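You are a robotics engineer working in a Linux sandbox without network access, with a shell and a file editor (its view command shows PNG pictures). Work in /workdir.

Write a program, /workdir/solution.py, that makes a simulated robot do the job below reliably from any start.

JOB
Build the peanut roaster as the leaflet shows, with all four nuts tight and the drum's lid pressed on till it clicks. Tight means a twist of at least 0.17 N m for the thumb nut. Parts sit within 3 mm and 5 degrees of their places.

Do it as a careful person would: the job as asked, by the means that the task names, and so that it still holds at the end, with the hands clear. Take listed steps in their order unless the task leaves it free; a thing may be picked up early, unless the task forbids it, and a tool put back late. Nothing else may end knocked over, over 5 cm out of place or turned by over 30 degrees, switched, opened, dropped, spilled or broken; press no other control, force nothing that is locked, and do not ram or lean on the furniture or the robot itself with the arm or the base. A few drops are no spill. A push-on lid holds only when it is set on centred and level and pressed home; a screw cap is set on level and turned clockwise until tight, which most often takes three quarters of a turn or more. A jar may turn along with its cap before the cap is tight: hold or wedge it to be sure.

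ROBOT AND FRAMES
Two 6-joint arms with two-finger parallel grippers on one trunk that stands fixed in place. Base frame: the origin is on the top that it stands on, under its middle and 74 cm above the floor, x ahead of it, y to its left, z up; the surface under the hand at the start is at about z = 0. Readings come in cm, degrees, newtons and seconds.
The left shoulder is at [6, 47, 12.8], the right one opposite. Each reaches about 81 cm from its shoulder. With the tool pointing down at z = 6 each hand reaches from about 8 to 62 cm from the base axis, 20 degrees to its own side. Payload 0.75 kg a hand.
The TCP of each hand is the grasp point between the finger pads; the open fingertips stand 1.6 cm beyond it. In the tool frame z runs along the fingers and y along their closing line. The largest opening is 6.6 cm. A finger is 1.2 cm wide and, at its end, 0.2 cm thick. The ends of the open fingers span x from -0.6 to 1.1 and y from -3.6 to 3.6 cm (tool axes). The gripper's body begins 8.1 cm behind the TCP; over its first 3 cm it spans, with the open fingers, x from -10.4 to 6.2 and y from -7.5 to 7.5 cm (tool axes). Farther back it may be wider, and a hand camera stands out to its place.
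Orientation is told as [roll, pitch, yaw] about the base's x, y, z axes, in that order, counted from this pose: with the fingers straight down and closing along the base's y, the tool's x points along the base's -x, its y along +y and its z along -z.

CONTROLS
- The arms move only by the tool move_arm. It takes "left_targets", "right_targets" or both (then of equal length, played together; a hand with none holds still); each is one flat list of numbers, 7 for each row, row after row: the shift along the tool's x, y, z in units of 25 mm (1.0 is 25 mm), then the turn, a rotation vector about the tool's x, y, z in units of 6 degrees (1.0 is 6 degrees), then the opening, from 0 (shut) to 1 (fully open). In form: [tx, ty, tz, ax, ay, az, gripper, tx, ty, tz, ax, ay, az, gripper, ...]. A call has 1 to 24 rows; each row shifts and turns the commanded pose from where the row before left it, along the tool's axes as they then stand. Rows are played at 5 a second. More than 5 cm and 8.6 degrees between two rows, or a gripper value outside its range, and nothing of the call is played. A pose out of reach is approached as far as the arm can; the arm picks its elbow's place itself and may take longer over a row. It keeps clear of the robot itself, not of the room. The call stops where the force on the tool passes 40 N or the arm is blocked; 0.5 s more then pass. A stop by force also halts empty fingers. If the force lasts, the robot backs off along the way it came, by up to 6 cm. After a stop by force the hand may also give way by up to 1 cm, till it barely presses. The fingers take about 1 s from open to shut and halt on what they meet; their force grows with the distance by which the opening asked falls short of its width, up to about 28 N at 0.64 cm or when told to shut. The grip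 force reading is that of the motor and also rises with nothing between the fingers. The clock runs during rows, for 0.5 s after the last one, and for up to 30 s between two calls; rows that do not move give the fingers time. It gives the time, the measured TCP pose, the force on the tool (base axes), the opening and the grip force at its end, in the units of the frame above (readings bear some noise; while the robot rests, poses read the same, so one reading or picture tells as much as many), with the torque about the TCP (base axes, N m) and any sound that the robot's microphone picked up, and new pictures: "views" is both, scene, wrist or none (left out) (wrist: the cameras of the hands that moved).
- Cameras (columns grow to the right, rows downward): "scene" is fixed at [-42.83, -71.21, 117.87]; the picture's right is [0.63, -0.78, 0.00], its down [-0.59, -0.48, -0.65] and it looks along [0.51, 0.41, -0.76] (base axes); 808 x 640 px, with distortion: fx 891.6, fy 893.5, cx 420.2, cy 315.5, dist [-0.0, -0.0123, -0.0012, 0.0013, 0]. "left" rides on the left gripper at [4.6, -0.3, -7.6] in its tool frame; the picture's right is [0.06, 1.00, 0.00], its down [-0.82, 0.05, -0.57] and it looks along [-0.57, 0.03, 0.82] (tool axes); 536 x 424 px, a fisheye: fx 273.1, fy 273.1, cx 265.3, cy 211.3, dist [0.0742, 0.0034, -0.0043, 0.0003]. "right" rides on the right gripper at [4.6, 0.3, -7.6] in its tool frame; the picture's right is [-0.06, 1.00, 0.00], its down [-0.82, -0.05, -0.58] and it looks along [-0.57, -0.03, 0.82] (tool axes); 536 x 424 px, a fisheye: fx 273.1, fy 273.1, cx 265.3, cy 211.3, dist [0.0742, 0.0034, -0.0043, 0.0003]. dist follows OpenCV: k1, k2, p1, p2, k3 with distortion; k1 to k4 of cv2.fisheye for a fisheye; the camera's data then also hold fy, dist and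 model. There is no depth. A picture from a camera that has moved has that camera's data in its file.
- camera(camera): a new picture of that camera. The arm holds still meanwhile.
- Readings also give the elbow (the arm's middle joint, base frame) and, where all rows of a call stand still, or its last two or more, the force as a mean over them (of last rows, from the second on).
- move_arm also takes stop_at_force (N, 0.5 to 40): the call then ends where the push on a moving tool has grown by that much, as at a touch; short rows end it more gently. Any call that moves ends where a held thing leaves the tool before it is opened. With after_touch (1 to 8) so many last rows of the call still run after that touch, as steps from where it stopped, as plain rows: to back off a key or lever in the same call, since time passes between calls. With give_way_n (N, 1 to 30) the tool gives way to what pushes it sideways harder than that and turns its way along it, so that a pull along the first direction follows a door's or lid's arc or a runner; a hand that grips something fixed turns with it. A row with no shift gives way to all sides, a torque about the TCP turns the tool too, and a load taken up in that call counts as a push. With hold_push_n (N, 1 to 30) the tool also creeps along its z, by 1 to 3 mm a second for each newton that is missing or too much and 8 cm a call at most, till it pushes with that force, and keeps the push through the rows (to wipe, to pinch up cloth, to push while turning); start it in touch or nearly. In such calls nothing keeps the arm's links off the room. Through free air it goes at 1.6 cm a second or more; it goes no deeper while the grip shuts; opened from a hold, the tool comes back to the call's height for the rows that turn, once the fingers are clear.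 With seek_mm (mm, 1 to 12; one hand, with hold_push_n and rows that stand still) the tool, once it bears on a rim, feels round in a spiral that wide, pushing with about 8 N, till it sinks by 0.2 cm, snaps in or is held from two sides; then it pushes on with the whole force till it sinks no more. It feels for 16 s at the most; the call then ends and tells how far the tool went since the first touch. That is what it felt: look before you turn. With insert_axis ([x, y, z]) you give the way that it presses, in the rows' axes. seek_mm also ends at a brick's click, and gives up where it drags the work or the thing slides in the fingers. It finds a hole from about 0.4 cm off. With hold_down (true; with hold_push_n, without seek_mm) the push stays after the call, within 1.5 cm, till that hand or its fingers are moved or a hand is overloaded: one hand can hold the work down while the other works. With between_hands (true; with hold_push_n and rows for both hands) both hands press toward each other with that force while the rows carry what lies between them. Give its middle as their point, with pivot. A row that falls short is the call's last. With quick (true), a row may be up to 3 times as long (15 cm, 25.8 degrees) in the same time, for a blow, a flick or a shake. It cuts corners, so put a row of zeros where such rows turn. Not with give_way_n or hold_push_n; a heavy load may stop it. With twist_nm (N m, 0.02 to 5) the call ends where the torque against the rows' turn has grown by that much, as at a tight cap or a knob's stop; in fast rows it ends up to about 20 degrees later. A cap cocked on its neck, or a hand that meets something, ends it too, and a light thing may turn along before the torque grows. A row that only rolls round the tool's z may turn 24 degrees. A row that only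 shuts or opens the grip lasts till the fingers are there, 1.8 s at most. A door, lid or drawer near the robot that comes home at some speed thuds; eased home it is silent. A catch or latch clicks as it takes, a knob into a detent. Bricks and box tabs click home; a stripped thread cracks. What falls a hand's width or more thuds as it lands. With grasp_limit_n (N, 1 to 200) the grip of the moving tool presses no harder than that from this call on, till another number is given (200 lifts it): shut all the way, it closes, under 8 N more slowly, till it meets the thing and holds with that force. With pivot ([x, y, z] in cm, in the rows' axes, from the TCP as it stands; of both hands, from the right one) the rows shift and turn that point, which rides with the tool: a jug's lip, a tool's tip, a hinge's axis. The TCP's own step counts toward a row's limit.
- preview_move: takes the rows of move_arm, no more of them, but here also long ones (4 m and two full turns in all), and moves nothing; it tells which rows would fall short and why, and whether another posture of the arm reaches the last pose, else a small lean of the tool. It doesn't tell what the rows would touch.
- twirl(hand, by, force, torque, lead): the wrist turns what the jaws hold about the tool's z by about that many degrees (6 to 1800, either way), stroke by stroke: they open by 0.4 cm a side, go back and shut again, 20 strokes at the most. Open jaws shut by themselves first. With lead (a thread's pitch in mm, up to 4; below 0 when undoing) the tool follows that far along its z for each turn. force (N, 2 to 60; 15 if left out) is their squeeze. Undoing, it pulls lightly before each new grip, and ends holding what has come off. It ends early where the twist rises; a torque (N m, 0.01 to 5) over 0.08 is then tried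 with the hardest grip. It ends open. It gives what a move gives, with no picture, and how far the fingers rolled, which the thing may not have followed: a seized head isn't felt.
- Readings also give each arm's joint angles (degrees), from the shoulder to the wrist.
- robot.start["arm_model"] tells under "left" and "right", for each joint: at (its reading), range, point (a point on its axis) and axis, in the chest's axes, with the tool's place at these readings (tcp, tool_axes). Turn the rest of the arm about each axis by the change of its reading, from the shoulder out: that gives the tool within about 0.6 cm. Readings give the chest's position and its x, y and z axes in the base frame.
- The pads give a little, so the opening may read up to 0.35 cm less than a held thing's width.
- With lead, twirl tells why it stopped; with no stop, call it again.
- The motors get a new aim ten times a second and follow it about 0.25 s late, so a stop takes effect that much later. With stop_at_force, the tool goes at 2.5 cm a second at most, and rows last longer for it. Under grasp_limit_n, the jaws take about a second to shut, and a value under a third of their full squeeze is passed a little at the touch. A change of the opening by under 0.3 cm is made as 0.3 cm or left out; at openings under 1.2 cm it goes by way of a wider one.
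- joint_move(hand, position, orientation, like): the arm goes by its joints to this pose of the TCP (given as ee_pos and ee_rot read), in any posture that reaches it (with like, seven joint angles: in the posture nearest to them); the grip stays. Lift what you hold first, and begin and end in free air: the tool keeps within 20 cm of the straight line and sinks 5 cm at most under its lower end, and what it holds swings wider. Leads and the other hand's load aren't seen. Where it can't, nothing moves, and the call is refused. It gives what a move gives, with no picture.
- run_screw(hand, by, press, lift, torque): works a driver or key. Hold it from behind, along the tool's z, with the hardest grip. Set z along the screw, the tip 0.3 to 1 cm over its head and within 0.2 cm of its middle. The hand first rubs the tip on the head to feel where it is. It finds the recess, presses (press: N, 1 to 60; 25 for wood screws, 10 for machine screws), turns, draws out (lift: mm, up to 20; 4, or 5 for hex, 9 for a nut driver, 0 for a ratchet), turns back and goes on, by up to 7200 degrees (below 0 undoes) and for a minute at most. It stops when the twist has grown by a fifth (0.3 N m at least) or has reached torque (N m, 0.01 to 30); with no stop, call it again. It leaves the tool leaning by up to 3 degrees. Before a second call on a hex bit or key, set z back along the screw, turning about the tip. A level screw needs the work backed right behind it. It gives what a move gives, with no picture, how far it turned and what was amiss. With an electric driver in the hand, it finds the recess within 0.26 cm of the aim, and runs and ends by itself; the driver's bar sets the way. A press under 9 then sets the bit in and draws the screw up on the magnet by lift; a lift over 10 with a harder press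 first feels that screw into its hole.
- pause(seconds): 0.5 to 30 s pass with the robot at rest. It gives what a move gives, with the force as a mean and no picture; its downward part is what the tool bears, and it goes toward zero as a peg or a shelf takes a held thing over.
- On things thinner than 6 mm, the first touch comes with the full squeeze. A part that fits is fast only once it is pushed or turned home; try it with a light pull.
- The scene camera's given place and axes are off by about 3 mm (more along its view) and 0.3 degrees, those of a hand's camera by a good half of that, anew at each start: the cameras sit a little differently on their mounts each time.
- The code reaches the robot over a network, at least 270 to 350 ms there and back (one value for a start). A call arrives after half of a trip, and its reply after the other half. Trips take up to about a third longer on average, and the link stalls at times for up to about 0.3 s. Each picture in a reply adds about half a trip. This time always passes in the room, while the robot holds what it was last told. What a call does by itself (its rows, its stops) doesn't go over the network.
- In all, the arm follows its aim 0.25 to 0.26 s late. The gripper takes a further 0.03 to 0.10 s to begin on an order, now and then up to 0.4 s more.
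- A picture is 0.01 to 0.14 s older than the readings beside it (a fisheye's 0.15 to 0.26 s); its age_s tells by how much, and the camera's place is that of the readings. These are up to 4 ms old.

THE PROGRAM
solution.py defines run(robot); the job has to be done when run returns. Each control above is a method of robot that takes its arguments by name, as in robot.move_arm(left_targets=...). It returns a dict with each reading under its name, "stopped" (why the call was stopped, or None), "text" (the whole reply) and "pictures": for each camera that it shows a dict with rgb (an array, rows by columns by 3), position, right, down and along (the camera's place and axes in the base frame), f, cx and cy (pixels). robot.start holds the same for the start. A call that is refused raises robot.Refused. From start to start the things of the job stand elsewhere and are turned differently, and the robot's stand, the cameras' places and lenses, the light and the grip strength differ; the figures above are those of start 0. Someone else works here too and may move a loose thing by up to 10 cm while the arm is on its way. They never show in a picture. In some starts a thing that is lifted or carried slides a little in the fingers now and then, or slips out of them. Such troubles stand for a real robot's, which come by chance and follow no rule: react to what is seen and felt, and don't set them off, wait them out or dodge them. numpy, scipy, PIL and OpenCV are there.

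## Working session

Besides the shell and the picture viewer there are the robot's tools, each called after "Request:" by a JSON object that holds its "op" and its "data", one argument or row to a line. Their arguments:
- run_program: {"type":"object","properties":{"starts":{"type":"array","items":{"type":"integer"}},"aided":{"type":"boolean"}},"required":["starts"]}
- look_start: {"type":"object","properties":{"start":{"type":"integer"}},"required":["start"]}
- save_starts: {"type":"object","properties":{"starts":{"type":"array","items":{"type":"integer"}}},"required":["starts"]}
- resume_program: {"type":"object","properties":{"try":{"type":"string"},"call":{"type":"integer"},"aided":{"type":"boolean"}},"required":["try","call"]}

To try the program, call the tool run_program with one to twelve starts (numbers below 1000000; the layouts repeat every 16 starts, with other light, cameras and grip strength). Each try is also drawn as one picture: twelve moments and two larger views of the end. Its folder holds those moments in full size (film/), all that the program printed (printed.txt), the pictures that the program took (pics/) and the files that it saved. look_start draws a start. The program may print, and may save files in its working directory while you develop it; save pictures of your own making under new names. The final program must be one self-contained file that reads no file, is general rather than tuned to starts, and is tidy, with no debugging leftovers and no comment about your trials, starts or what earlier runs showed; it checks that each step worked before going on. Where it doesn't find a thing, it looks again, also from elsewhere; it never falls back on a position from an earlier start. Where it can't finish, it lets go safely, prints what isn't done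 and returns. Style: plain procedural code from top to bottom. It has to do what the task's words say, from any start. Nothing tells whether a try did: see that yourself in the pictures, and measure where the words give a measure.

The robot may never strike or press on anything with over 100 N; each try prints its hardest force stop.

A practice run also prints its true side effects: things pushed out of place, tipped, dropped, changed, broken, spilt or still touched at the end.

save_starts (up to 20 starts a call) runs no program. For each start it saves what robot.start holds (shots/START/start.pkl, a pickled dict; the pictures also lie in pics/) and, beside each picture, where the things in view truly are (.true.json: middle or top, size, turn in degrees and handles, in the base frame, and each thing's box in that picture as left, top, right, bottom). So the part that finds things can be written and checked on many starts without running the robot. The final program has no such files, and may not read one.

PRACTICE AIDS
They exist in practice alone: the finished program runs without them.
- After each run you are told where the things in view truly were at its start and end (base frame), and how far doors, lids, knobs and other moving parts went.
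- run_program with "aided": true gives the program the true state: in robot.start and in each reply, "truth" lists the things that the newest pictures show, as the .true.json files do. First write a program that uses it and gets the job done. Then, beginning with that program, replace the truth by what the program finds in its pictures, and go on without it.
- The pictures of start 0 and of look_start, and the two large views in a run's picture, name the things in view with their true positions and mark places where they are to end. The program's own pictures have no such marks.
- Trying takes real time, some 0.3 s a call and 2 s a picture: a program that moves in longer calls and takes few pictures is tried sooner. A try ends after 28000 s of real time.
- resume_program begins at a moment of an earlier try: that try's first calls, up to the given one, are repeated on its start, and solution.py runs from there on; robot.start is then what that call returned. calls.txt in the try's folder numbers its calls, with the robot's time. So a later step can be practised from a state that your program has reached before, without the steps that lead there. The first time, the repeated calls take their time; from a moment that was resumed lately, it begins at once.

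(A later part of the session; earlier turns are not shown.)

```bash
cd /workdir && cat src/g_find.py dev/cache.py dev/state.py dev/logwrap.py
```

```text
# ---------------------------------------------------------------- finding things by colour and outline

COLOURS = {"base": "dark", "bar": "dark", "pan": "steel", "drum": "steel", "long": "blue", "short": "blue", "bridge": "red",
           "bearing": "brass", "nut": "brass", "lid": "brass", "cradle": "wood", "rack": "wood", "leaflet": "paper"}
# Limits of the logarithms of red over green, blue over green and green, counted from those of the table.
HUES = {"dark": (0.035, 0.24, -0.16, 0.14, -9, -0.36), "steel": (0.04, 0.17, -0.12, 0.1, -0.65, 9),
        "blue": (-9, 0.03, 0.12, 9, -9, 9), "red": (0.5, 9, -0.3, 9, -9, 9), "brass": (0.1, 9, -9, -0.54, -9, 9),
        "wood": (0.17, 0.45, -0.52, -0.14, -9, 9), "paper": (0.04, 0.2, -0.15, 0.1, 0.05, 9),
        "table": (-0.1, 0.04, -0.08, 0.06, -0.9, 9)}
FIXTURES, ROUND, PANELS = ("base", "cradle", "rack", "leaflet"), ("nut", "lid"), ("long", "short")
RESTS = {"bar": [np.eye(4), spin(x=90), spin(x=-90), spin(x=180)], "pan": [np.eye(4)],
         "long": [np.eye(4), spin(x=90), spin(x=-90)], "short": [np.eye(4), spin(x=90), spin(x=-90)],
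         "bridge": [np.eye(4), spin(x=86), spin(x=-86)], "lid": [np.eye(4), spin(x=135)],
         "bearing": [np.eye(4), spin(x=180)] + [spin(x=turn) for turn in (-90, 90)] + [spin(y=turn) for turn in (-90, 90)],
         "nut": [spin(x=turn) for turn in range(-135, 181, 45)],
         "drum": [spin(x=roll) for roll in (0, -25, 25, -55, 55)]}
LEANS = {"bar": [spin(x=turn) for turn in (-135, -45, 45, 135)],
         "pan": [spin(x=turn) for turn in (-25, 25, 180)] + [spin(y=-15), spin(y=15)],
         "long": [spin(x=turn) for turn in (-70, -45, -20, 20, 45, 70)],
         "short": [spin(x=turn) for turn in (-70, -45, -20, 20, 45, 70)],
         "bridge": [spin(x=turn) for turn in (-115, -55, -25, 25, 55, 115, 180)], "lid": [spin(x=turn) for turn in (30, 60, 90, 180)],
         "bearing": [spin(*turn * axis) for turn in (-135, -45, 45, 135) for axis in np.eye(3)[:2]], "nut": [],
         "drum": [spin(x=roll) for roll in (-150, -120, -85, 85, 120, 150, 180)]}
# The turns after which a part looks much the same.
FLIPS = {kind: turned_about((0, 0, height), spin(x=180))
         for kind, height in (("long", 2.55), ("short", 2.55), ("bar", 1.0), ("nut", 0.975), ("lid", 0.535))}
FLIPS["drum"] = spin(z=180)
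COUNTS = {"drum": 1, "pan": 1, "long": 2, "short": 2, "bridge": 2, "lid": 1, "bearing": 2, "nut": 4, "bar": 4}
FLOOR = np.stack(np.meshgrid(np.arange(0, 72, 0.5), np.arange(-68, 68, 0.5), 0.0, indexing="ij"), axis=-1)[:, :, 0]
FOUND, SURE = 0.58, 0.78
TABLE_HUES = {}


def hue_of(view):
    levels = np.log(cv2.GaussianBlur(view["lens"]["rgb"].astype(np.float32), (0, 0), 0.8) + 8)
    return cv2.transform(levels, np.float32([[1, -1, 0], [0, -1, 1], [0, 1, 0]]))


def learn_table_colour(views):
    """Note how one camera shows the table, which fills most of its views."""
    points, samples = FLOOR[20::4, 20:-20:4].reshape(-1, 3), []
    for view in views:
        pixels = pixels_of(view, points)
        x, y = pixels[in_picture(view, pixels, 20) & unhidden(view, points, ())].astype(int).T
        samples.append(hue_of(view)[y, x])
    samples = np.vstack(samples)
    greenish = samples[samples[:, 0] < np.percentile(samples[:, 0], 45)]
    alike = np.abs(samples - np.median(greenish, axis=0))[:, :2].max(axis=1) < 0.04
    TABLE_HUES[views[0]["hand"]] = np.median(samples[alike], axis=0)


def colour_map(view, colour):
    """From 0 to 1, how well each pixel has this colour."""
    if "colours" not in view:
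        hue, view["colours"] = hue_of(view) - TABLE_HUES[view["hand"]], {}
        for name, limits in HUES.items():
            margin = np.minimum(hue - np.float32(limits[::2]), np.float32(limits[1::2]) - hue) / np.float32([0.04, 0.05, 0.25])
            view["colours"][name] = (255 * np.clip(0.5 + margin.min(axis=2), 0, 1)).astype(np.uint8)
    return view["colours"][colour] / np.float32(255)


def evidence(view, colour, known):
    """1 where the view shows this colour, -1 where it shows another, 0 where it shows the robot or a known thing."""
    covered = view.setdefault("covered", {})
    if "robot" not in covered:
        robot = view["robot"] + [(ARM_FOOT, shift(*SHOULDERS[hand][:2])) for hand in HANDS]
        covered["robot"] = np.any([grown(silhouette(view, *item), 3) for item in robot], axis=0)
    blind, pans = covered["robot"].copy(), [thing["pose"] for thing in known if thing["kind"] == "pan" and "seat" in thing]
    for thing in known:
        key = thing["pose"].tobytes()
        if COLOURS[thing["kind"]] != "wood":
            if key not in covered:
                outline = grown(silhouette(view, SHAPES[thing["kind"]], thing["pose"]), 2) > 0
                for frame in pans if thing["kind"] == "base" else ():
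                    outline &= silhouette(view, SHAPES["pan"], frame) == 0
                covered[key] = outline & ((colour_map(view, COLOURS[thing["kind"]]) > 0.2) | (thing["kind"] in ("leaflet", "drum")))
            blind |= covered[key]
    return (2 * colour_map(view, colour) - 1) * ~blind


def agreement(views, maps, height):
    """For each place over the floor plan, how far the views agree that it has the colour."""
    sums, weights = 0, 0.7
    for view, colour in zip(views, maps):
        pixels = pixels_of(view, FLOOR + [0, 0, height]).astype(np.float32)
        votes = cv2.remap(colour, pixels, None, cv2.INTER_LINEAR) * in_picture(view, pixels, 12)
        sums, weights = sums + votes, weights + np.abs(votes)
    return sums / weights


def find_table_edge(views):
    """How far to the left the table goes."""
    table = agreement(views, [evidence(view, "table", []) for view in views], 0)[30:-10].mean(axis=0)
    return FLOOR[0, np.argmax(np.cumsum(np.where(FLOOR[0, :, 1] < 50, 1, table))), 1]


def spots(views, maps, known, heights, size, count):
    """The places on the table where a patch of about this size has the colour, the best first."""
    usable = (FLOOR[..., 1] < WORLD["edge"]) & (np.min([norm(FLOOR - SHOULDERS[hand], axis=2) for hand in HANDS], axis=0) < 70)
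    usable &= norm(FLOOR, axis=2) > 7
    for leaflet in (thing for thing in known if thing["kind"] == "leaflet"):
        x, y, _ = np.moveaxis(apply(inv(leaflet["pose"]), FLOOR), 2, 0)
        usable &= (x < -0.5) | (np.abs(y) > 21.5)
    layers = [np.maximum(agreement(views, maps, height), 0) * usable for height in heights]
    layers = [cv2.GaussianBlur(layer, (0, 0), size) - 0.7 * cv2.GaussianBlur(layer, (0, 0), 2.5 * size) for layer in layers]
    best, level, found = np.max(layers, axis=0), np.argmax(layers, axis=0), []
    while len(found) < count and best.max() > 0.03:
        at = np.unravel_index(best.argmax(), best.shape)
        found.append(FLOOR[at] + [0, 0, heights[level[at]]])
        best[norm(FLOOR - FLOOR[at], axis=2) < 1 + min(1.5 * size, 2.5)] = 0
    return found


def best_views(views, place, radius, count):
    """The numbers of the views that show most of a ball round the place."""
    points = place + radius * 0.7 * box(-1, 1, -1, 1, 0, 0.3)
    worth = [np.mean(in_picture(view, pixels_of(view, points), 10) & unhidden(view, points, ())) ** 2
             * view["lens"]["f"] * (view["camera"][2, 3] - place[2]) / np.sum((view["camera"][:3, 3] - place) ** 2) for view in views]
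    return [i for i in np.argsort(worth)[::-1][:count] if worth[i] > 0.5]


def colour_fit(views, maps, shape, frame):
    """How far the colour fills the shape's outline and stops there."""
    sums = np.zeros((2, 2))
    for view, colour in zip(views, maps):
        inside = silhouette(view, shape, frame)
        for row, mask in enumerate((inside, grown(inside, 4) - grown(inside, 1))):
            votes = colour[mask > 0]
            sums[row] += votes.sum(), np.abs(votes).sum() + 0.15 * len(votes) + 1
    return sums[0, 0] / sums[0, 1] - 0.5 * sums[1, 0] / sums[1, 1]


def resting(kind, turn, place, ground):
    """The pose of a thing turned so, with its middle over the place and its lowest point (the drum: its axis) at this height."""
    corners = np.zeros((1, 3)) if kind == "drum" else apply(turn, SHAPES[kind]["corners"])
    x, y, _ = (corners.min(axis=0) + corners.max(axis=0)) / 2
    return shift(place[0] - x, place[1] - y, ground - corners[:, 2].min()) @ turn


def blockers_near(things, place, reach):
    return [(SHAPES[thing["kind"]], thing["pose"]) for thing in things
            if norm(apply(thing["pose"], SHAPES[thing["kind"]]["middle"]) - place) < reach + SHAPES[thing["kind"]]["radius"]]


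def squared(kind, frame):
    """The same pose, with a round part turned about its own axis till its x axis lies level."""
    if kind not in ROUND or abs(frame[2, 2]) > 0.995:
        return frame
    level = unit(np.cross(UP, frame[:3, 2]))
    return pose(frame[:3, 3], np.c_[level, np.cross(frame[:3, 2], level), frame[:3, 2]])


def judge(kind, frame, views, maps, known, spreads=(3, 2, 2, 1.5, 1, 1)):
    """Fit a thing of this kind from a pose near its own, and tell how convincing that is."""
    shape = SHAPES[kind]
    doubt = [1, 1, 0.03, 0.1, 0.1, 5] if kind in FIXTURES else [1, 1, 1, 12, 12, 12]
    fit = fit_shape(views, shape, frame, doubt, blockers_near(known, frame[:3, 3], shape["radius"] + 8), spreads)
    fit["pose"] = squared(kind, fit["pose"])
    sunk = max(0.0, -0.3 - apply(fit["pose"], shape["corners"])[:, 2].min())
    oddness = 0.2 * sunk + 0.04 * (fit["pose"][2, 2] < -0.4)
    return dict(fit, kind=kind, merit=fit["score"] + 0.3 * colour_fit(views, maps, shape, fit["pose"]) - oddness)


def climb(views, maps, shape, frame):
    """Turn and slide the shape step by step as long as it fits the views better."""
    rises = (-0.6, -0.3, 0, 0.3, 0.6)
    best = slide_jointly(views, maps, shape, frame, 1.0, rises)
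    for angle in (16, 8, 4):
        for _ in range(4):
            middle = apply(best[1], shape["middle"])
            turned = [turned_about(middle, spin(*(way * axis))) @ best[1] for axis in best[1][:3, :3].T for way in (-angle, angle)]
            better = max((slide_jointly(views, maps, shape, start, 1.0, rises) for start in turned), key=lambda found: found[0])
            if better[0] <= best[0]:
                break
            best = better
    return best


def search_near(kind, place, views, maps, known, turns, grounds, thorough=False):
    """The likeliest pose of a thing of this kind near the place."""
    shape = SHAPES[kind]
    chosen = best_views(views, place, min(shape["radius"], 8), 10 if kind == "drum" else 6)
    if not chosen:
        return {"merit": -1.0}
    views, maps, rises = [views[i] for i in chosen], [maps[i] for i in chosen], np.array(grounds) - grounds[0]
    rough = [slide_jointly(views[:4], maps, shape, resting(kind, turn, place, grounds[0]), 1 + min(0.45 * shape["radius"], 4), rises)
             for turn in turns]
    fine, twist = [], min(20 / shape["radius"], 5)
    for frame in best_poses(rough, 6):
        turned = [turned_about(apply(frame, shape["middle"]), spin(z=yaw)) @ frame for yaw in (-twist, 0, twist)]
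        fine.append(max((slide_jointly(views, maps, shape, start, 1.3, (-0.5, 0, 0.5)) for start in turned), key=lambda found: found[0]))
    starts = best_poses(fine, 4 if thorough else 3)
    starts += [climb(views[:4], maps, shape, frame)[1] for frame in starts if thorough]
    best = max((judge(kind, frame, views, maps, known) for frame in starts), key=lambda fit: fit["merit"])
    alike = [FLIPS[kind]] if kind in FLIPS else []
    if kind == "drum" and best["merit"] > 0.4:
        alike = [flip @ spin(x=roll) for flip in (np.eye(4), FLIPS[kind]) for roll in range(-120, 121, 10)]
    return max([best] + [judge(kind, best["pose"] @ turn, views, maps, known) for turn in alike], key=lambda fit: fit["merit"])


def turns_of(kind, thorough):
    """The ways in which a part may lie."""
    step = 30 if kind in ROUND else 15 if kind == "bearing" else 10
    return [spin(z=yaw) @ rest for rest in RESTS[kind] + LEANS[kind] * thorough for yaw in range(0, 360 if kind == "lid" else 180, step)
            if yaw == 0 or kind not in ROUND or abs(rest[2, 2]) < 0.99]


def find_part(kind, views, known, thorough, tried):
    """The likeliest part of a kind that is none of the known things, or None.

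    It is looked for on the table and the boards, and if thorough also leaning or lying on other things.
    """
    maps = [evidence(view, COLOURS[kind], known) for view in views]
    heights = np.arange(0.5, 13, 1.0) if thorough else (5, 8) if kind == "drum" else (0.5, 2.5, 4.5) if kind in PANELS else (0.8, 1.7, 2.6)
    size = 1.3 if kind == "bar" else 0.6 * SHAPES[kind]["radius"] ** 0.8
    best = {"merit": FOUND - 0.08 * (kind == "drum")}
    for place in spots(views, maps, known, heights, size, 4 if thorough else 10):
        key = (*place, thorough)
        if key not in tried:
            grounds = (4.3, 5.3, 6.5, 7.8) if kind == "drum" else (0, 0.5, 1)
            if thorough:
                grounds = max(place[2] - 3.5, 4.3) + np.arange(5) if kind == "drum" else max(place[2] - 2.5, 0) + np.arange(0, 2.6, 0.5)
            tried[key] = search_near(kind, place, views, maps, known, turns_of(kind, thorough), grounds, thorough)
        if tried[key]["merit"] > best["merit"] and is_apart(tried[key], known):
            best = tried[key]
        if is_sure(best, kind):
            break
    return best if "pose" in best else None


def is_sure(fit, kind):
    return fit["merit"] > SURE - 0.15 * (kind == "drum")


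def is_apart(thing, others):
    """Whether the thing does not lie deep in one of the others."""
    shape = SHAPES[thing["kind"]]
    for other in others:
        points = apply(inv(other["pose"]) @ thing["pose"], shape["skin"])
        margin = 0.15 if COLOURS[other["kind"]] == COLOURS[thing["kind"]] else -0.1
        if np.mean(depth_outside(SHAPES[other["kind"]], points) < margin) > 0.4:
            return False
    return True


def find_board(kind, side, views, known):
    """The wooden board on this side."""
    maps = [evidence(view, "wood", known) for view in views]
    wood = ((agreement(views, maps, 1) > -0.3) * (side * FLOOR[..., 1] > 0)).astype(np.float32)
    offsets, guesses = FLOOR[:101, :101] - FLOOR[50, 50], []
    for yaw in range(-45, 45):
        beyond = (np.abs(apply(spin(z=-yaw), offsets)) - SHAPES[kind]["corners"].max(axis=0))[..., :2].max(axis=2)
        stencil = (np.clip(-2 * beyond, -1, 1) * (np.abs(beyond) < 3)).astype(np.float32)
        merits = cv2.filter2D(wood, -1, stencil, borderType=cv2.BORDER_CONSTANT)
        guesses.append((merits.max(), pose(FLOOR[np.unravel_index(merits.argmax(), merits.shape)]) @ spin(z=yaw)))
    frame = max(guesses, key=lambda guess: guess[0])[1]
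    chosen = best_views(views, frame[:3, 3], 10, 8)
    views, maps = [views[i] for i in chosen], [maps[i] for i in chosen]
    return judge(kind, slide_jointly(views, maps, SHAPES[kind], frame, 0.6, [0])[1], views, maps, known)


def find_leaflet(views, known):
    maps = [evidence(view, "paper", known) for view in views]
    return search_near("leaflet", np.array([60.0, 1, 12]), views, maps, known, [spin(z=yaw) for yaw in range(-20, 21, 4)], [0])


def find_racked_panels(rack, views, known):
    """The panels that stand in the rack's slots."""
    panels = [{"kind": kind, "pose": rack["pose"] @ shift(x, y, 1)} for kind, x, y in RACK_SLOTS]
    for _ in range(2):
        for number, panel in enumerate(panels):
            others = known + panels[:number] + panels[number + 1:]
            near = [views[i] for i in best_views(views, panel["pose"][:3, 3] + 3 * UP, 6, 6)]
            maps = [evidence(view, "blue", others) for view in near]
            blockers = blockers_near(others, panel["pose"][:3, 3], 12)
            frame = slide_jointly(near, maps, SHAPES[panel["kind"]], panel["pose"], 0.6, [0], blockers)[1]
            panels[number] = judge(panel["kind"], frame, near, maps, others)
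    return [panel for panel in panels if panel["merit"] > FOUND - 0.08]


def cached_survey():
    import pickle, os, hashlib
    s = ROBOT["reply"]
    key = hashlib.md5(repr([list(s["pictures"][c]["position"]) for c in ("scene", "left", "right")] + [s["pictures"]["scene"]["f"]]).encode()).hexdigest()[:10]
    f = "/workdir/cache/%s.pkl" % key
    if os.path.exists(f):
        w, arms, hues = pickle.load(open(f, "rb"))
        WORLD.update(w); TABLE_HUES.update(hues); WORLD["wall"] = w["edge"] + 2.5
        for h in HANDS: ARMS[h].update(arms[h])
        drive({hand: [PARK * SIGNS[hand]] for hand in HANDS})
    else:
        survey()
        data = (WORLD, {h: {k: ARMS[h][k] for k in ("mount", "errors")} for h in HANDS}, TABLE_HUES)
        pickle.dump(data, open("survey.pkl", "wb"))
        try: pickle.dump(data, open(f, "wb"))
        except Exception as e: print("no cache", e)
    WORLD["key"] = key
    print(key, " ".join("%s%.2f" % (t["kind"][:3], t.get("merit", 0)) for t in WORLD["things"]))


def tru(hand, p=None):
    p = p or ARMS[hand]["held"]["part"]
    ts = [t for t in ROBOT["reply"].get("truth") or [] if norm(np.array(t["centre"]) - apply(p["pose"], SHAPES[p["kind"]]["middle"])) < 1.2 and "base" not in t["name"]]
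    return (ts[0]["foot_top_z"], ts[0]["tilt"], ts[0]["yaw"]) if ts else ""


def state_key():
    import hashlib
    r = ROBOT["reply"]
    return "/workdir/cache/st_%s.pkl" % hashlib.md5(repr([r["time"], r["left_ee_pos"], r["right_ee_pos"]]).encode()).hexdigest()[:12]


def checkpoint(tag):
    import pickle
    call("pause", seconds=0.5)
    arms = {h: {k: v for k, v in ARMS[h].items() if k != "optics"} for h in HANDS}
    lens = {h: {k: v for k, v in ARMS[h]["optics"]["lens"].items() if k != "rgb"} for h in HANDS}
    WORLD["time"] = ROBOT["reply"]["time"]
    pickle.dump((WORLD, arms, TABLE_HUES, lens, tag), open(state_key(), "wb"))
    note("CHECKPOINT", tag)


def begin(robot):
    """-> tag of the checkpoint resumed from, or None"""
    import pickle
    if robot.start["time"] > 0.2:
        ROBOT.update(link=robot, reply=robot.start)
        import glob
        states = [pickle.load(open(f, "rb")) for f in glob.glob("/workdir/cache/st_*.pkl")]
        w, arms, hues, lens, tag = min(states, key=lambda s: sum(np.abs(s[1][h]["aim"] - read_joints(h)).sum() for h in HANDS) + abs(s[0].get("time", robot.start["time"] + 2) - robot.start["time"]))
        WORLD.update(w); TABLE_HUES.update(hues); ARMS.update(arms)
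        for h in HANDS: ARMS[h]["optics"] = make_view(dict(lens[h], rgb=np.zeros((424, 536, 3), np.uint8)))
        return tag
    connect(robot)
    cached_survey()


def dump():
    import pickle
    arms = {h: {k: v for k, v in ARMS[h].items() if k != "optics"} for h in HANDS}
    r = {k: v for k, v in ROBOT["reply"].items() if k != "pictures"}
    pickle.dump((WORLD, arms, TABLE_HUES, r), open("dump_%d.pkl" % len(DEVLOG["calls"]), "wb"))


TRUE_KINDS = {'roaster base':'base','ash pan':'pan','grate bar':'bar','long side panel':'long','short end panel':'short','red bridge':'bridge','brass bearing':'bearing','roasting drum':'drum','thumb nut':'nut'}


def truth_miss(part):
    import itertools
    r = next((c[2] for c in DEVLOG["calls"][::-1] if c[2].get("truth")), {})
    ts = [t for t in r.get("truth") or [] if TRUE_KINDS.get(t["name"]) == part["kind"]]
    if not ts: return ""
    t = min(ts, key=lambda t: norm(np.array(t["centre"]) - middle_of(part)))
    d = middle_of(part) - t["centre"]
    return "true %s tilt %s" % (np.round(d, 1), t["tilt"]) if norm(d) < 4 or part["kind"] != "nut" else ""


# ---- development log
import pickle, time, traceback
DEVLOG = {"calls": [], "notes": []}
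class Logged:
    def __init__(self, robot):
        self.robot, self.start, self.Refused = robot, robot.start, robot.Refused
        DEVLOG["start"] = self.strip(robot.start)
    def strip(self, r):
        return dict(r, pictures={c: {k: v for k, v in p.items() if k != "rgb"} for c, p in (r.get("pictures") or {}).items()})
    def __getattr__(self, name):
        def f(**kw):
            try:
                r = getattr(self.robot, name)(**kw)
            except self.Refused as e:
                DEVLOG["calls"].append((name, kw, {"refused": str(e)})); note("REFUSED", name, str(e)[:300]); raise
            DEVLOG["calls"].append((name, kw, self.strip(r)))
            if r.get("stopped"): note("STOPPED", name, r["stopped"])
            return r
        return f
def note(*words):
    np.set_printoptions(suppress=True, linewidth=250, precision=2)
    line = "[%d %.0fs] " % (len(DEVLOG["calls"]), ROBOT["reply"]["time"]) + " ".join(("%.2f" % w) if isinstance(w, float) else str(w) for w in words)
    DEVLOG["notes"].append(line)
    with open("notes.txt", "a") as f: f.write(line + "\n")
real_run = run
def run(robot):
    t0 = time.time()
    try:
        real_run(Logged(robot))
    except Exception:
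        print(traceback.format_exc()[-1500:])
    finally:
        pickle.dump(DEVLOG, open("log.pkl", "wb")); print("real %.0f cpu %.0f" % (time.time() - t0, time.process_time()))
```

```bash
cd /workdir && cat src/k_build.py
```

```text
# ---------------------------------------------------------------- the nuts

NUT_UP, NUT_DOWN, PITCH = 7.6, 6.98, 0.1
NUT_OPEN, NUT_LIGHT = 3.3, 2.0
TIGHT = 0.3
ROLL = np.array([0, 0, 0, 0, 0, 1.0])


def work_wrist(hand, steps):
    """Send the hand through pairs of a change of its joint aims and an opening; raises Trouble at a stop."""
    arm, rows = ARMS[hand], []
    for change, opening in steps:
        rows += [*np.round(pose_step(inv(tool_at(hand, arm["aim"])) @ tool_at(hand, arm["aim"] + change)) / ROW_UNITS, 7), opening / OPEN]
        arm.update(aim=arm["aim"] + change, opening=opening)
    if call("move_arm", views="none", **{hand + "_targets": [float(number) for number in rows]})["stopped"]:
        lose_aim(hand)
        raise Trouble("the %s hand was stopped at a nut" % hand)


def twist_now(hand):
    """The torque against a clockwise turn, in N m."""
    return ROBOT["reply"][hand + "_ft_torque"][2]


def turning_grasp(nut):
    """The hand and the tool pose that can best turn the nut, with the fingers closing across the bridge."""
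    over = pose(nut["pose"][:3, 3] + 2.2 * UP) @ spin(z=heading(base()["pose"][:3, 0]))
    choices = [(hand, over @ spin(z=yaw) @ pose(turn=DOWN) @ shift(x=-0.2)) for hand in HANDS for yaw in (90, -90)]

    def effort(choice):
        tools = np.array([choice[1] @ spin(z=side * 45) for side in (-1, 1)])
        return strain(choice[0], tools).sum()

    return min(choices, key=effort)


def centre_on(hand, nut, height):
    """Look at the nut between the open fingers, and lean the wrist till the pads face its middle."""
    for _ in range(4):
        nut["pose"] = shift(z=height - nut["pose"][2, 3]) @ nut["pose"]
        if not look_at_part(hand, nut, [0.3, 0.3, 0.02, 1, 1, 1], 0.5):
            raise Trouble("the nut is not between the fingers")
        tool, turn = tool_now(hand), np.zeros(6)
        target = pose(nut["pose"][:3, 3] + 2.0 * UP - 0.25 * tool[:3, 0], tool[:3, :3])
        miss = miss_from(target, tool)[:3]
        state(hand, nut, "c")
        if norm(miss) > 1.2 or angle_between(tool[:3, 2], -UP) > 6:
            raise Trouble("the hand has strayed from the nut")
        miss[2] *= abs(miss[2]) > 0.15
        if norm(miss) < 0.13:
            return
        turn[[1, 3, 4]] = np.linalg.solve(joint_effects(hand, target, np.eye(4))[:3, [1, 3, 4]], -0.8 * miss)
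        work_wrist(hand, [(turn / 2, NUT_OPEN)] * 2)


def light_stroke(hand):
    """Turn the nut a quarter with a light grip; gives the wrist's roll and the twist at the end."""
    work_wrist(hand, [(-22.5 * ROLL, NUT_OPEN)] * 2 + [(0, NUT_LIGHT)] + [(22.5 * ROLL, NUT_LIGHT)] * 4)
    return 45, twist_now(hand)


def firm_stroke(hand):
    """Turn the nut in small steps with the hardest grip, no farther than till it is tight; gives the wrist's roll and the highest twist."""
    work_wrist(hand, [(-20 * ROLL, NUT_OPEN)] * 2 + [(0, 0)])
    if width_now(hand) < 1.8:
        raise Trouble("the fingers missed the nut")
    roll, twists = -40, [0]
    while roll < (30 if twists[-1] < 0.15 else 44) and twists[-1] < TIGHT:
        step = 15 if twists[-1] < 0.1 else 7 if twists[-1] < 0.2 else 4
        work_wrist(hand, [(step * ROLL, 0)])
        roll, twists = roll + step, twists + [twist_now(hand)]
    note("  firm", roll, np.array(twists), width_now(hand), ROBOT["heard"])
    return roll, max(twists)


def screw_down(hand, nut, height):
    """Run the nut down from this height and draw it tight; tells whether two firm strokes in a row have found it so."""
    roll, twist, tight = 0, 0, 0
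    for stroke in range(48):
        firm = height < NUT_DOWN + 0.9 * PITCH or twist > 0.15
        work_wrist(hand, [(0, NUT_OPEN)] * 2 + [(-roll / 3 * ROLL, NUT_OPEN)] * 3)
        if firm or stroke % 3 == 0:
            centre_on(hand, nut, height)
        roll, twist = firm_stroke(hand) if firm else light_stroke(hand)
        height, tight = max(height - PITCH / 4, NUT_DOWN), tight + 1 if firm and twist > 0.25 else 0
        if tight == 2:
            return True
    return False


def state(hand, nut, tag):
    r = ROBOT["reply"]
    note(tag, apply(inv(tool_now(hand)), nut["pose"][:3, 3])[:2], tool_now(hand)[2, 3] - 1.5, "lead", (ARMS[hand]["aim"] - read_joints(hand))[5], "Tz", r[hand + "_ft_torque"][2], "w", width_now(hand), r[hand + "_finger_force"],
         [(t["foot_top_z"][0], t["yaw"]) for t in r.get("truth") or [] if "nut" in t["name"] and norm(t["centre"] - nut["pose"][:3, 3]) < 3], [(t["centre"][:2], t["yaw"]) for t in r.get("truth") or [] if "base" in t["name"]], [l for l in r["text"].split("\n") if "heard" in l])


def measure_nut(nut, views):
    """Find how high the nut sits on its stud."""
    nut.pop("seat", None)
    register(views, [(SHAPES["nut"], nut["pose"])])
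    starts = [base()["pose"] @ shift(*nut["meant"][:2, 3], height) for height in (NUT_DOWN, 7.3, NUT_UP)]
    fit = max((refit(views, nut, (0.08, 0.08, 0.3, 1, 1, 1), start) for start in starts), key=lambda fit: fit["score"])
    note("NUT HEIGHT", fit["pose"][2, 3], fit["score"])
    if fit["score"] < 0.25:
        mark_lost(nut)
        raise Trouble("the nut is not on its stud")
    nut.update(pose=fit["pose"], seat=inv(base()["pose"]) @ fit["pose"], height=np.clip(fit["pose"][2, 3] - 0.1, NUT_DOWN, NUT_UP))


def tighten(nut):
    """Screw a nut that sits on its stud tight, and see that it has gone down."""
    hand, tool = turning_grasp(nut)
    make_way(hand, [joints_to(hand, tool)])
    ARMS[hand]["opening"] = NUT_OPEN
    travel(hand, joints_to(hand, shift(z=4.5) @ tool))
    try:
        if not reach_for(hand, nut, {"frame": inv(nut["pose"]) @ tool}, 3 * UP):
            raise Trouble("the fingers did not get round the nut")
        tight = screw_down(hand, nut, nut.pop("height", NUT_UP))
    finally:
        set_fingers(hand, NUT_OPEN)
        rise(hand, 6)
        measure_nut(nut, both_views())
    if nut["seat"][2, 3] > NUT_UP - 0.15:
        mark_lost(nut)
        nut.update(doubts=2, height=NUT_UP)
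        raise Trouble("the nut has not taken the thread")
    if not tight or nut["seat"][2, 3] > NUT_DOWN + 0.36:
        raise Trouble("the nut is not yet tight")


# ---------------------------------------------------------------- the lid

LID_SEAT = shift(z=5.15)


def has_snapped():
    return "snap" in ROBOT["heard"] or "click" in ROBOT["heard"]


def press_lid(hand, target):
    """Press the lid on, harder and harder, while keeping it over the axle; tells whether it snapped in."""
    drift = np.zeros(2)
    for depth in np.arange(0.5, 4.6, 0.4):
        pressed = move(hand, [joints_to(hand, tool_for(hand, target @ shift(*-drift, -depth)))], 0.4)
        note("  press", depth, offset(hand, target), force_now(hand), ROBOT["heard"], drum_truth())
        if has_snapped() or not pressed or norm(force_now(hand)) > 35:
            break
        drift = np.clip(drift + 0.8 * offset(hand, target)[:2], -1, 1)
    move(hand, [joints_to(hand, tool_for(hand, shift(z=-0.2) @ target))], 0.8)
    if has_snapped():
        roll_upright(hand, 30)
    return has_snapped()


def drum_truth():
    return [t["tilt"] for t in ROBOT["reply"].get("truth") or [] if "drum" in t["name"]]


def the_drum():
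    return next(thing for thing in WORLD["things"] if thing["kind"] == "drum")


def drum_upright():
    """The pose of the drum in its bearings, with the neck straight up."""
    along = unit(the_drum()["pose"][:3, 0])
    across = unit(np.cross(UP, along))
    return pose(the_drum()["pose"][:3, 3], np.c_[along, across, np.cross(along, across)])


def drum_roll(point):
    """How far the drum is rolled where its lid is at this point."""
    _, across, up = apply(inv(drum_upright()), point)
    return np.degrees(np.arctan2(-across, up))


def fit_drum(views, shape, lid=None):
    """Find how the drum is rolled in its bearings; gives the roll."""
    drum = the_drum()
    starts = [drum["pose"] @ spin(x=roll) for roll in sorted(range(-42, 43, 6), key=abs)]
    blockers = blockers_near(known_but(drum, lid), drum["pose"][:3, 3], 12)
    drum["pose"] = best_fit(views, shape, starts, (0.2, 0.2, 0.1, 6, 0.5, 0.5), blockers)["pose"]
    return drum_roll(apply(drum["pose"], 5 * UP))


def right_drum(drum):
    """Roll the bare drum upright in its bearings, by its neck."""
    roll = drum_roll(apply(drum["pose"], 5 * UP))
    for _ in range(4):
        note("DRUM", roll, drum_truth())
        plan = plan_for(drum, targets_for("drum", drum_upright()))
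        if abs(roll) < 3 or plan["cost"] == np.inf:
            break
        axle = drum_upright()
        if take(drum, plan):
            hand, start = plan["hand"], drum_roll(apply(drum["pose"], 5 * UP))
            rolls = np.linspace(0, drum_roll(apply(plan["target"], 5 * UP)) - start, 8)
            tools = [shift(z=-0.15) @ axle @ spin(x=each) @ inv(axle) @ tool_now(hand) for each in rolls]
            move(hand, joints_to(hand, np.array(tools)), 1.0)
            let_go(plan)
        check_seated(drum, drum["meant"])
        roll = drum_roll(apply(drum["pose"], 5 * UP))
    if abs(roll) > 10:
        raise Trouble("the drum does not stand upright")


def roll_upright(hand, swing):
    """Roll the drum upright by the lid's knob, so that its axle lies against one side of the bearings.

    With its lid the drum is top-heavy, and would else roll through the bearings' play.
    """
    lid, axle = ARMS[hand]["held"]["part"], drum_upright()
    carried_along()
    tool = spin(x=-drum_roll(lid["pose"][:3, 3])) @ inv(axle) @ tool_now(hand)

    def joints_at(rolls):
        return joints_to(hand, np.array([shift(z=-0.15) @ axle @ spin(x=roll) @ tool for roll in rolls]))

    side = min((-1, 1), key=lambda side: strain(hand, axle @ spin(x=-side * swing) @ tool))
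    move(hand, list(joints_at(side * np.r_[np.linspace(0, -swing, 6), np.linspace(-swing, -2, 6)])), 1.0)
    for roll in np.arange(-1, 10, 1.0):
        carried_along()
        note("  roll", side, side * drum_roll(lid["pose"][:3, 3]), drum_truth(), force_now(hand))
        if side * drum_roll(lid["pose"][:3, 3]) > 1.5:
            break
        move(hand, list(joints_at([side * roll])), 1.0)


def measure_lid(lid):
    """Find how the drum is rolled and see that the lid is on its neck; gives the roll."""
    views, drum = both_views(), the_drum()
    lid.pop("seat", None)
    register(views, [(SHAPES["lid"], lid["pose"])])
    fit_drum(views, joined([(SHAPES["drum"], np.eye(4)), (SHAPES["lid"], LID_SEAT)]), lid)
    drum["seat"] = inv(base()["pose"]) @ drum["pose"]
    fit = refit(views, lid, LOOSELY, drum["pose"] @ LID_SEAT)
    miss = pose_step(inv(drum["pose"] @ LID_SEAT) @ fit["pose"])
    note("LID", fit["score"], miss, drum_roll(fit["pose"][:3, 3]), drum_roll(apply(drum["pose"], 5 * UP)), drum_truth())
    if fit["score"] < 0.3 or norm(miss[:3]) > 0.4:
        mark_lost(lid)
        raise Trouble("the lid is not on the drum")
    lid.update(pose=fit["pose"], seat=inv(base()["pose"]) @ fit["pose"])
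    return drum_roll(lid["pose"][:3, 3])


def settle_drum(lid):
    """See that the drum stays upright with its lid on, and else set it so."""
    for swing in (30, 36, 42, None):
        call("pause", seconds=3)
        if abs(measure_lid(lid)) < 4:
            return
        if swing:
            plan = plan_for(lid, [nearest_target("lid", drum_upright() @ LID_SEAT, lid["pose"])], False)
            if plan["cost"] < np.inf and take(lid, plan):
                roll_upright(plan["hand"], swing)
                let_go(plan)
    print("The drum does not stay upright.")


# ---------------------------------------------------------------- the job


def beside_slots(kind):
    """How a panel lies from its seat where one of its ends, or both, stand beside the posts."""
    ends = ((1, 0), (0, 1), (1, 1), (-1, 0), (0, -1), (-1, -1))
    return [shift(y=0.57 * (one + two)) @ spin(z=np.degrees(0.57 * (one - two) / HALF_SPANS[kind])) for one, two in ends]


def sits_right(part, seat, views):
    """Whether the views show the part in its seat; if so it counts as mounted from now on."""
    kind = part["kind"]
    register(views, [(SHAPES[kind], part["pose"])])
    part["pose"] = target = nearest_target(kind, seat_now(kind, seat, views), part["pose"])
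    if kind == "drum":
        target = target @ spin(x=-drum_roll(apply(target, 5 * UP))) @ spin(x=fit_drum(views, SHAPES["drum"]))
    fit = refit(views, part, LOOSELY)
    others = [refit(views, part, LOOSELY, target @ wrong) for wrong in beside_slots(kind)] if kind in PANELS else []
    fit = max([fit] + others, key=lambda each: each["score"] + 0.05 * (each is fit))
    part["pose"], miss = fit["pose"], pose_step(inv(target) @ fit["pose"])
    note("RESULT", kind, fit["score"], round(fit["length"]), miss)
    farthest, most_turned = {"drum": (0.5, 5), "nut": (0.5, 10)}.get(kind, (0.25, 5))
    if fit["score"] < (0.35 if kind in PANELS else 0.3) or norm(miss[:3]) > farthest or norm(miss[3:]) > most_turned:
        return False
    on_base = inv(base()["pose"]) @ fit["pose"]
    part.update(seat=on_base, meant=seat if kind == "drum" else nearest_target(kind, seat, on_base))
    return True


def check_seated(part, seat):
    """Look at a part that has been let go, in doubt from other sides too, and raise Trouble unless it sits in its seat."""
    part.pop("seat", None)
    if not sits_right(part, seat, both_views()) and not sits_right(part, seat, close_views(part)):
        mark_lost(part)
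        raise Trouble("the %s does not sit right" % part["kind"])


def is_home(hand, seat, watched):
    """Whether the cameras show the held part in its seat."""
    miss = offset(hand, observe(hand, seat, watched))
    return norm(miss[:2]) < 0.4 and miss[2] < min(0.45, ENTRY[ARMS[hand]["held"]["part"]["kind"]])


def insert(part, plan, seat):
    """Set a held part into its seat and let go."""
    hand, kind = plan["hand"], part["kind"]
    aimed, watched = approach(hand, plan, seat)
    ROBOT["heard"], home = "", False
    try:
        target = feel_in(hand, seat, aimed, watched)
        if target is not None and kind == "lid":
            home = press_lid(hand, target)
        elif target is not None:
            home = push_home(hand, target) and (kind in PANELS or is_home(hand, seat, watched))
    finally:
        if not home and ARMS[hand]["held"]:
            rise(hand, max(ENTRY[kind] + 3 - offset(hand, aimed)[2], 2))
        elif not home:
            rise(hand, LIFT + 1)
    if not home:
        raise Trouble("the %s did not go in" % kind)
    let_go(plan)
    if kind != "lid":
        part["pose"] = target
        check_seated(part, seat)


def lies_in_seat(part, seat):
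    """Whether a loose part near its seat is to be taken as sitting in it; the lid has to have been heard to snap in."""
    kind = part["kind"]
    frame = the_drum()["pose"] @ LID_SEAT if kind == "lid" else base()["pose"] @ seat
    miss = pose_step(inv(nearest_target(kind, frame, part["pose"])) @ part["pose"])
    screwed = kind == "nut" and -0.9 < miss[2] < -0.2
    miss[2] *= not screwed
    part["doubts"] = part.get("doubts", 0) + 1
    return norm(miss[:3]) < 0.4 and norm(miss[3:]) < 10 and (has_snapped() if kind == "lid" else screwed or part["doubts"] % 3 > 0)


def next_in_turn(kind, seat):
    """The loose parts to choose from: one that lies at the seat, else those on the roaster, else all of the kind."""
    find_lost(kind)
    places = [(part, apply(inv(base()["pose"]), middle_of(part))) for part in loose_parts(kind)]
    at_seat = [part for part, place in places if norm(place - apply(seat, SHAPES[kind]["middle"])) < 2.5]
    on_roaster = [part for part, place in places if np.all(np.abs(place[:2]) < [10.5, 7.5])]
    return at_seat or on_roaster or loose_parts(kind)


def next_leg(kind, seat):
    """Take a part of this kind one leg of its way to the seat; gives the part once it sits there."""
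    targets = targets_for(kind, base()["pose"] @ seat)
    part = next((arm["held"]["part"] for arm in ARMS.values() if arm["held"]), None)
    if part is None:
        parts = next_in_turn(kind, seat)
        if lies_in_seat(parts[0], seat):
            parts[0]["meant"], views = seat, close_views(parts[0])
            if kind == "nut":
                measure_nut(parts[0], views)
            elif kind != "lid":
                check_seated(parts[0], seat)
            return parts[0]
        part, plan = easiest(parts, targets)
        if part is None:
            note("DRAG", kind)
            return drag(parts[0])
        note("PICK", kind, plan["hand"], part["pose"][:3, 3], plan["cost"], "final" if plan.get("final") else "handover" if "meeting" in plan else "stopover", "w", plan["grasp"]["width"])
        pick(part, plan)
    held = ARMS[holder_of(part)]["held"]
    plan = plan_for(part, targets) if part["kind"] == kind and held["failures"] < 7 else {"cost": np.inf}
    if plan["cost"] == np.inf:
        set_aside(holder_of(part))
    elif "meeting" in plan:
        hand_over(part, plan)
    elif plan["final"]:
        insert(part, plan, seat)
        return part
    else:
        put_down(part, plan)
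    return None


def mount(kind, seat):
    """Bring a part of this kind to the seat and make it fast, trying again after each mishap."""
    part, finish = None, {"nut": tighten, "drum": right_drum, "lid": settle_drum}.get(kind, lambda part: None)
    unseen = 0
    for _ in range(30):
        try:
            part = part if part and "seat" in part else next_leg(kind, seat)
            if part:
                return finish(part)
        except (Trouble, ValueError) as trouble:
            note("TROUBLE", trouble)
            dump()
            for arm in ARMS.values():
                if arm["held"]:
                    arm["held"]["failures"] += 0.4 if "has slid" in str(trouble) else 1
            unseen += "to be seen" in str(trouble)
            if unseen > 1:
                raise
    raise Trouble("no %s could be fitted" % kind)


def plan_clearing(part):
    """A way to set a small part down in the open where the growing roaster would hinder the hand that takes it, else None."""
    kinds, seats = zip(*seats_in_order())
    turn = kinds.index(part["kind"])
    picks, cost, known = picks_of(part, part["pose"]), pick_cost(part, part["pose"]), WORLD["things"]
    WORLD["things"] = known + [{"kind": kind, "pose": base()["pose"] @ seat} for kind, seat in zip(kinds[:turn], seats)]
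    plan = {"cost": np.inf}
    if pick_cost(part, part["pose"]) > cost + 1.5:
        plan = plan_stopover(part, picks, targets_for(part["kind"], base()["pose"] @ seats[turn]))
    WORLD["things"] = known
    return plan if plan["cost"] < np.inf else None


def clear_round_base():
    """Move the small parts that lie too near the base, while it is still bare."""
    for part in known_but():
        for _ in range(2 if part["kind"] in ("nut", "bearing", "lid") else 0):
            try:
                find_lost(part["kind"])
                plan = plan_clearing(part) if not part.get("lost") and norm(middle_of(part) - base()["pose"][:3, 3]) < 24 else None
                if plan:
                    note("CLEAR", part["kind"], plan["hand"], part["pose"][:3, 3], plan["cost"], plan["target"][:3, 3])
                    pick(part, plan)
                    put_down(part, plan)
                break
            except Trouble:
                note("TROUBLE", "while clearing:", __import__("sys").exc_info()[1])
                clear_hands()


def lower_and_leave(hand):
    """Lower the held part straight down till it meets something, and let go."""
    part, tool = ARMS[hand]["held"]["part"], tool_now(hand)
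    height = apply(part["pose"], SHAPES[part["kind"]]["corners"])[:, 2].min()
    move(hand, line(hand, tool, shift(z=-height) @ tool), 0.5, stop_at_force=10)
    give_up(hand)


def clear_hands():
    """Put down what is still held and take both arms out of the way."""
    for hand in HANDS:
        for attempt in range(5):
            try:
                if ARMS[hand]["held"] and attempt < 3:
                    set_aside(hand)
                elif ARMS[hand]["held"]:
                    lower_and_leave(hand)
                travel(hand, PARK * SIGNS[hand])
                break
            except Trouble as trouble:
                print("While clearing the %s hand: %s." % (hand, trouble))
```

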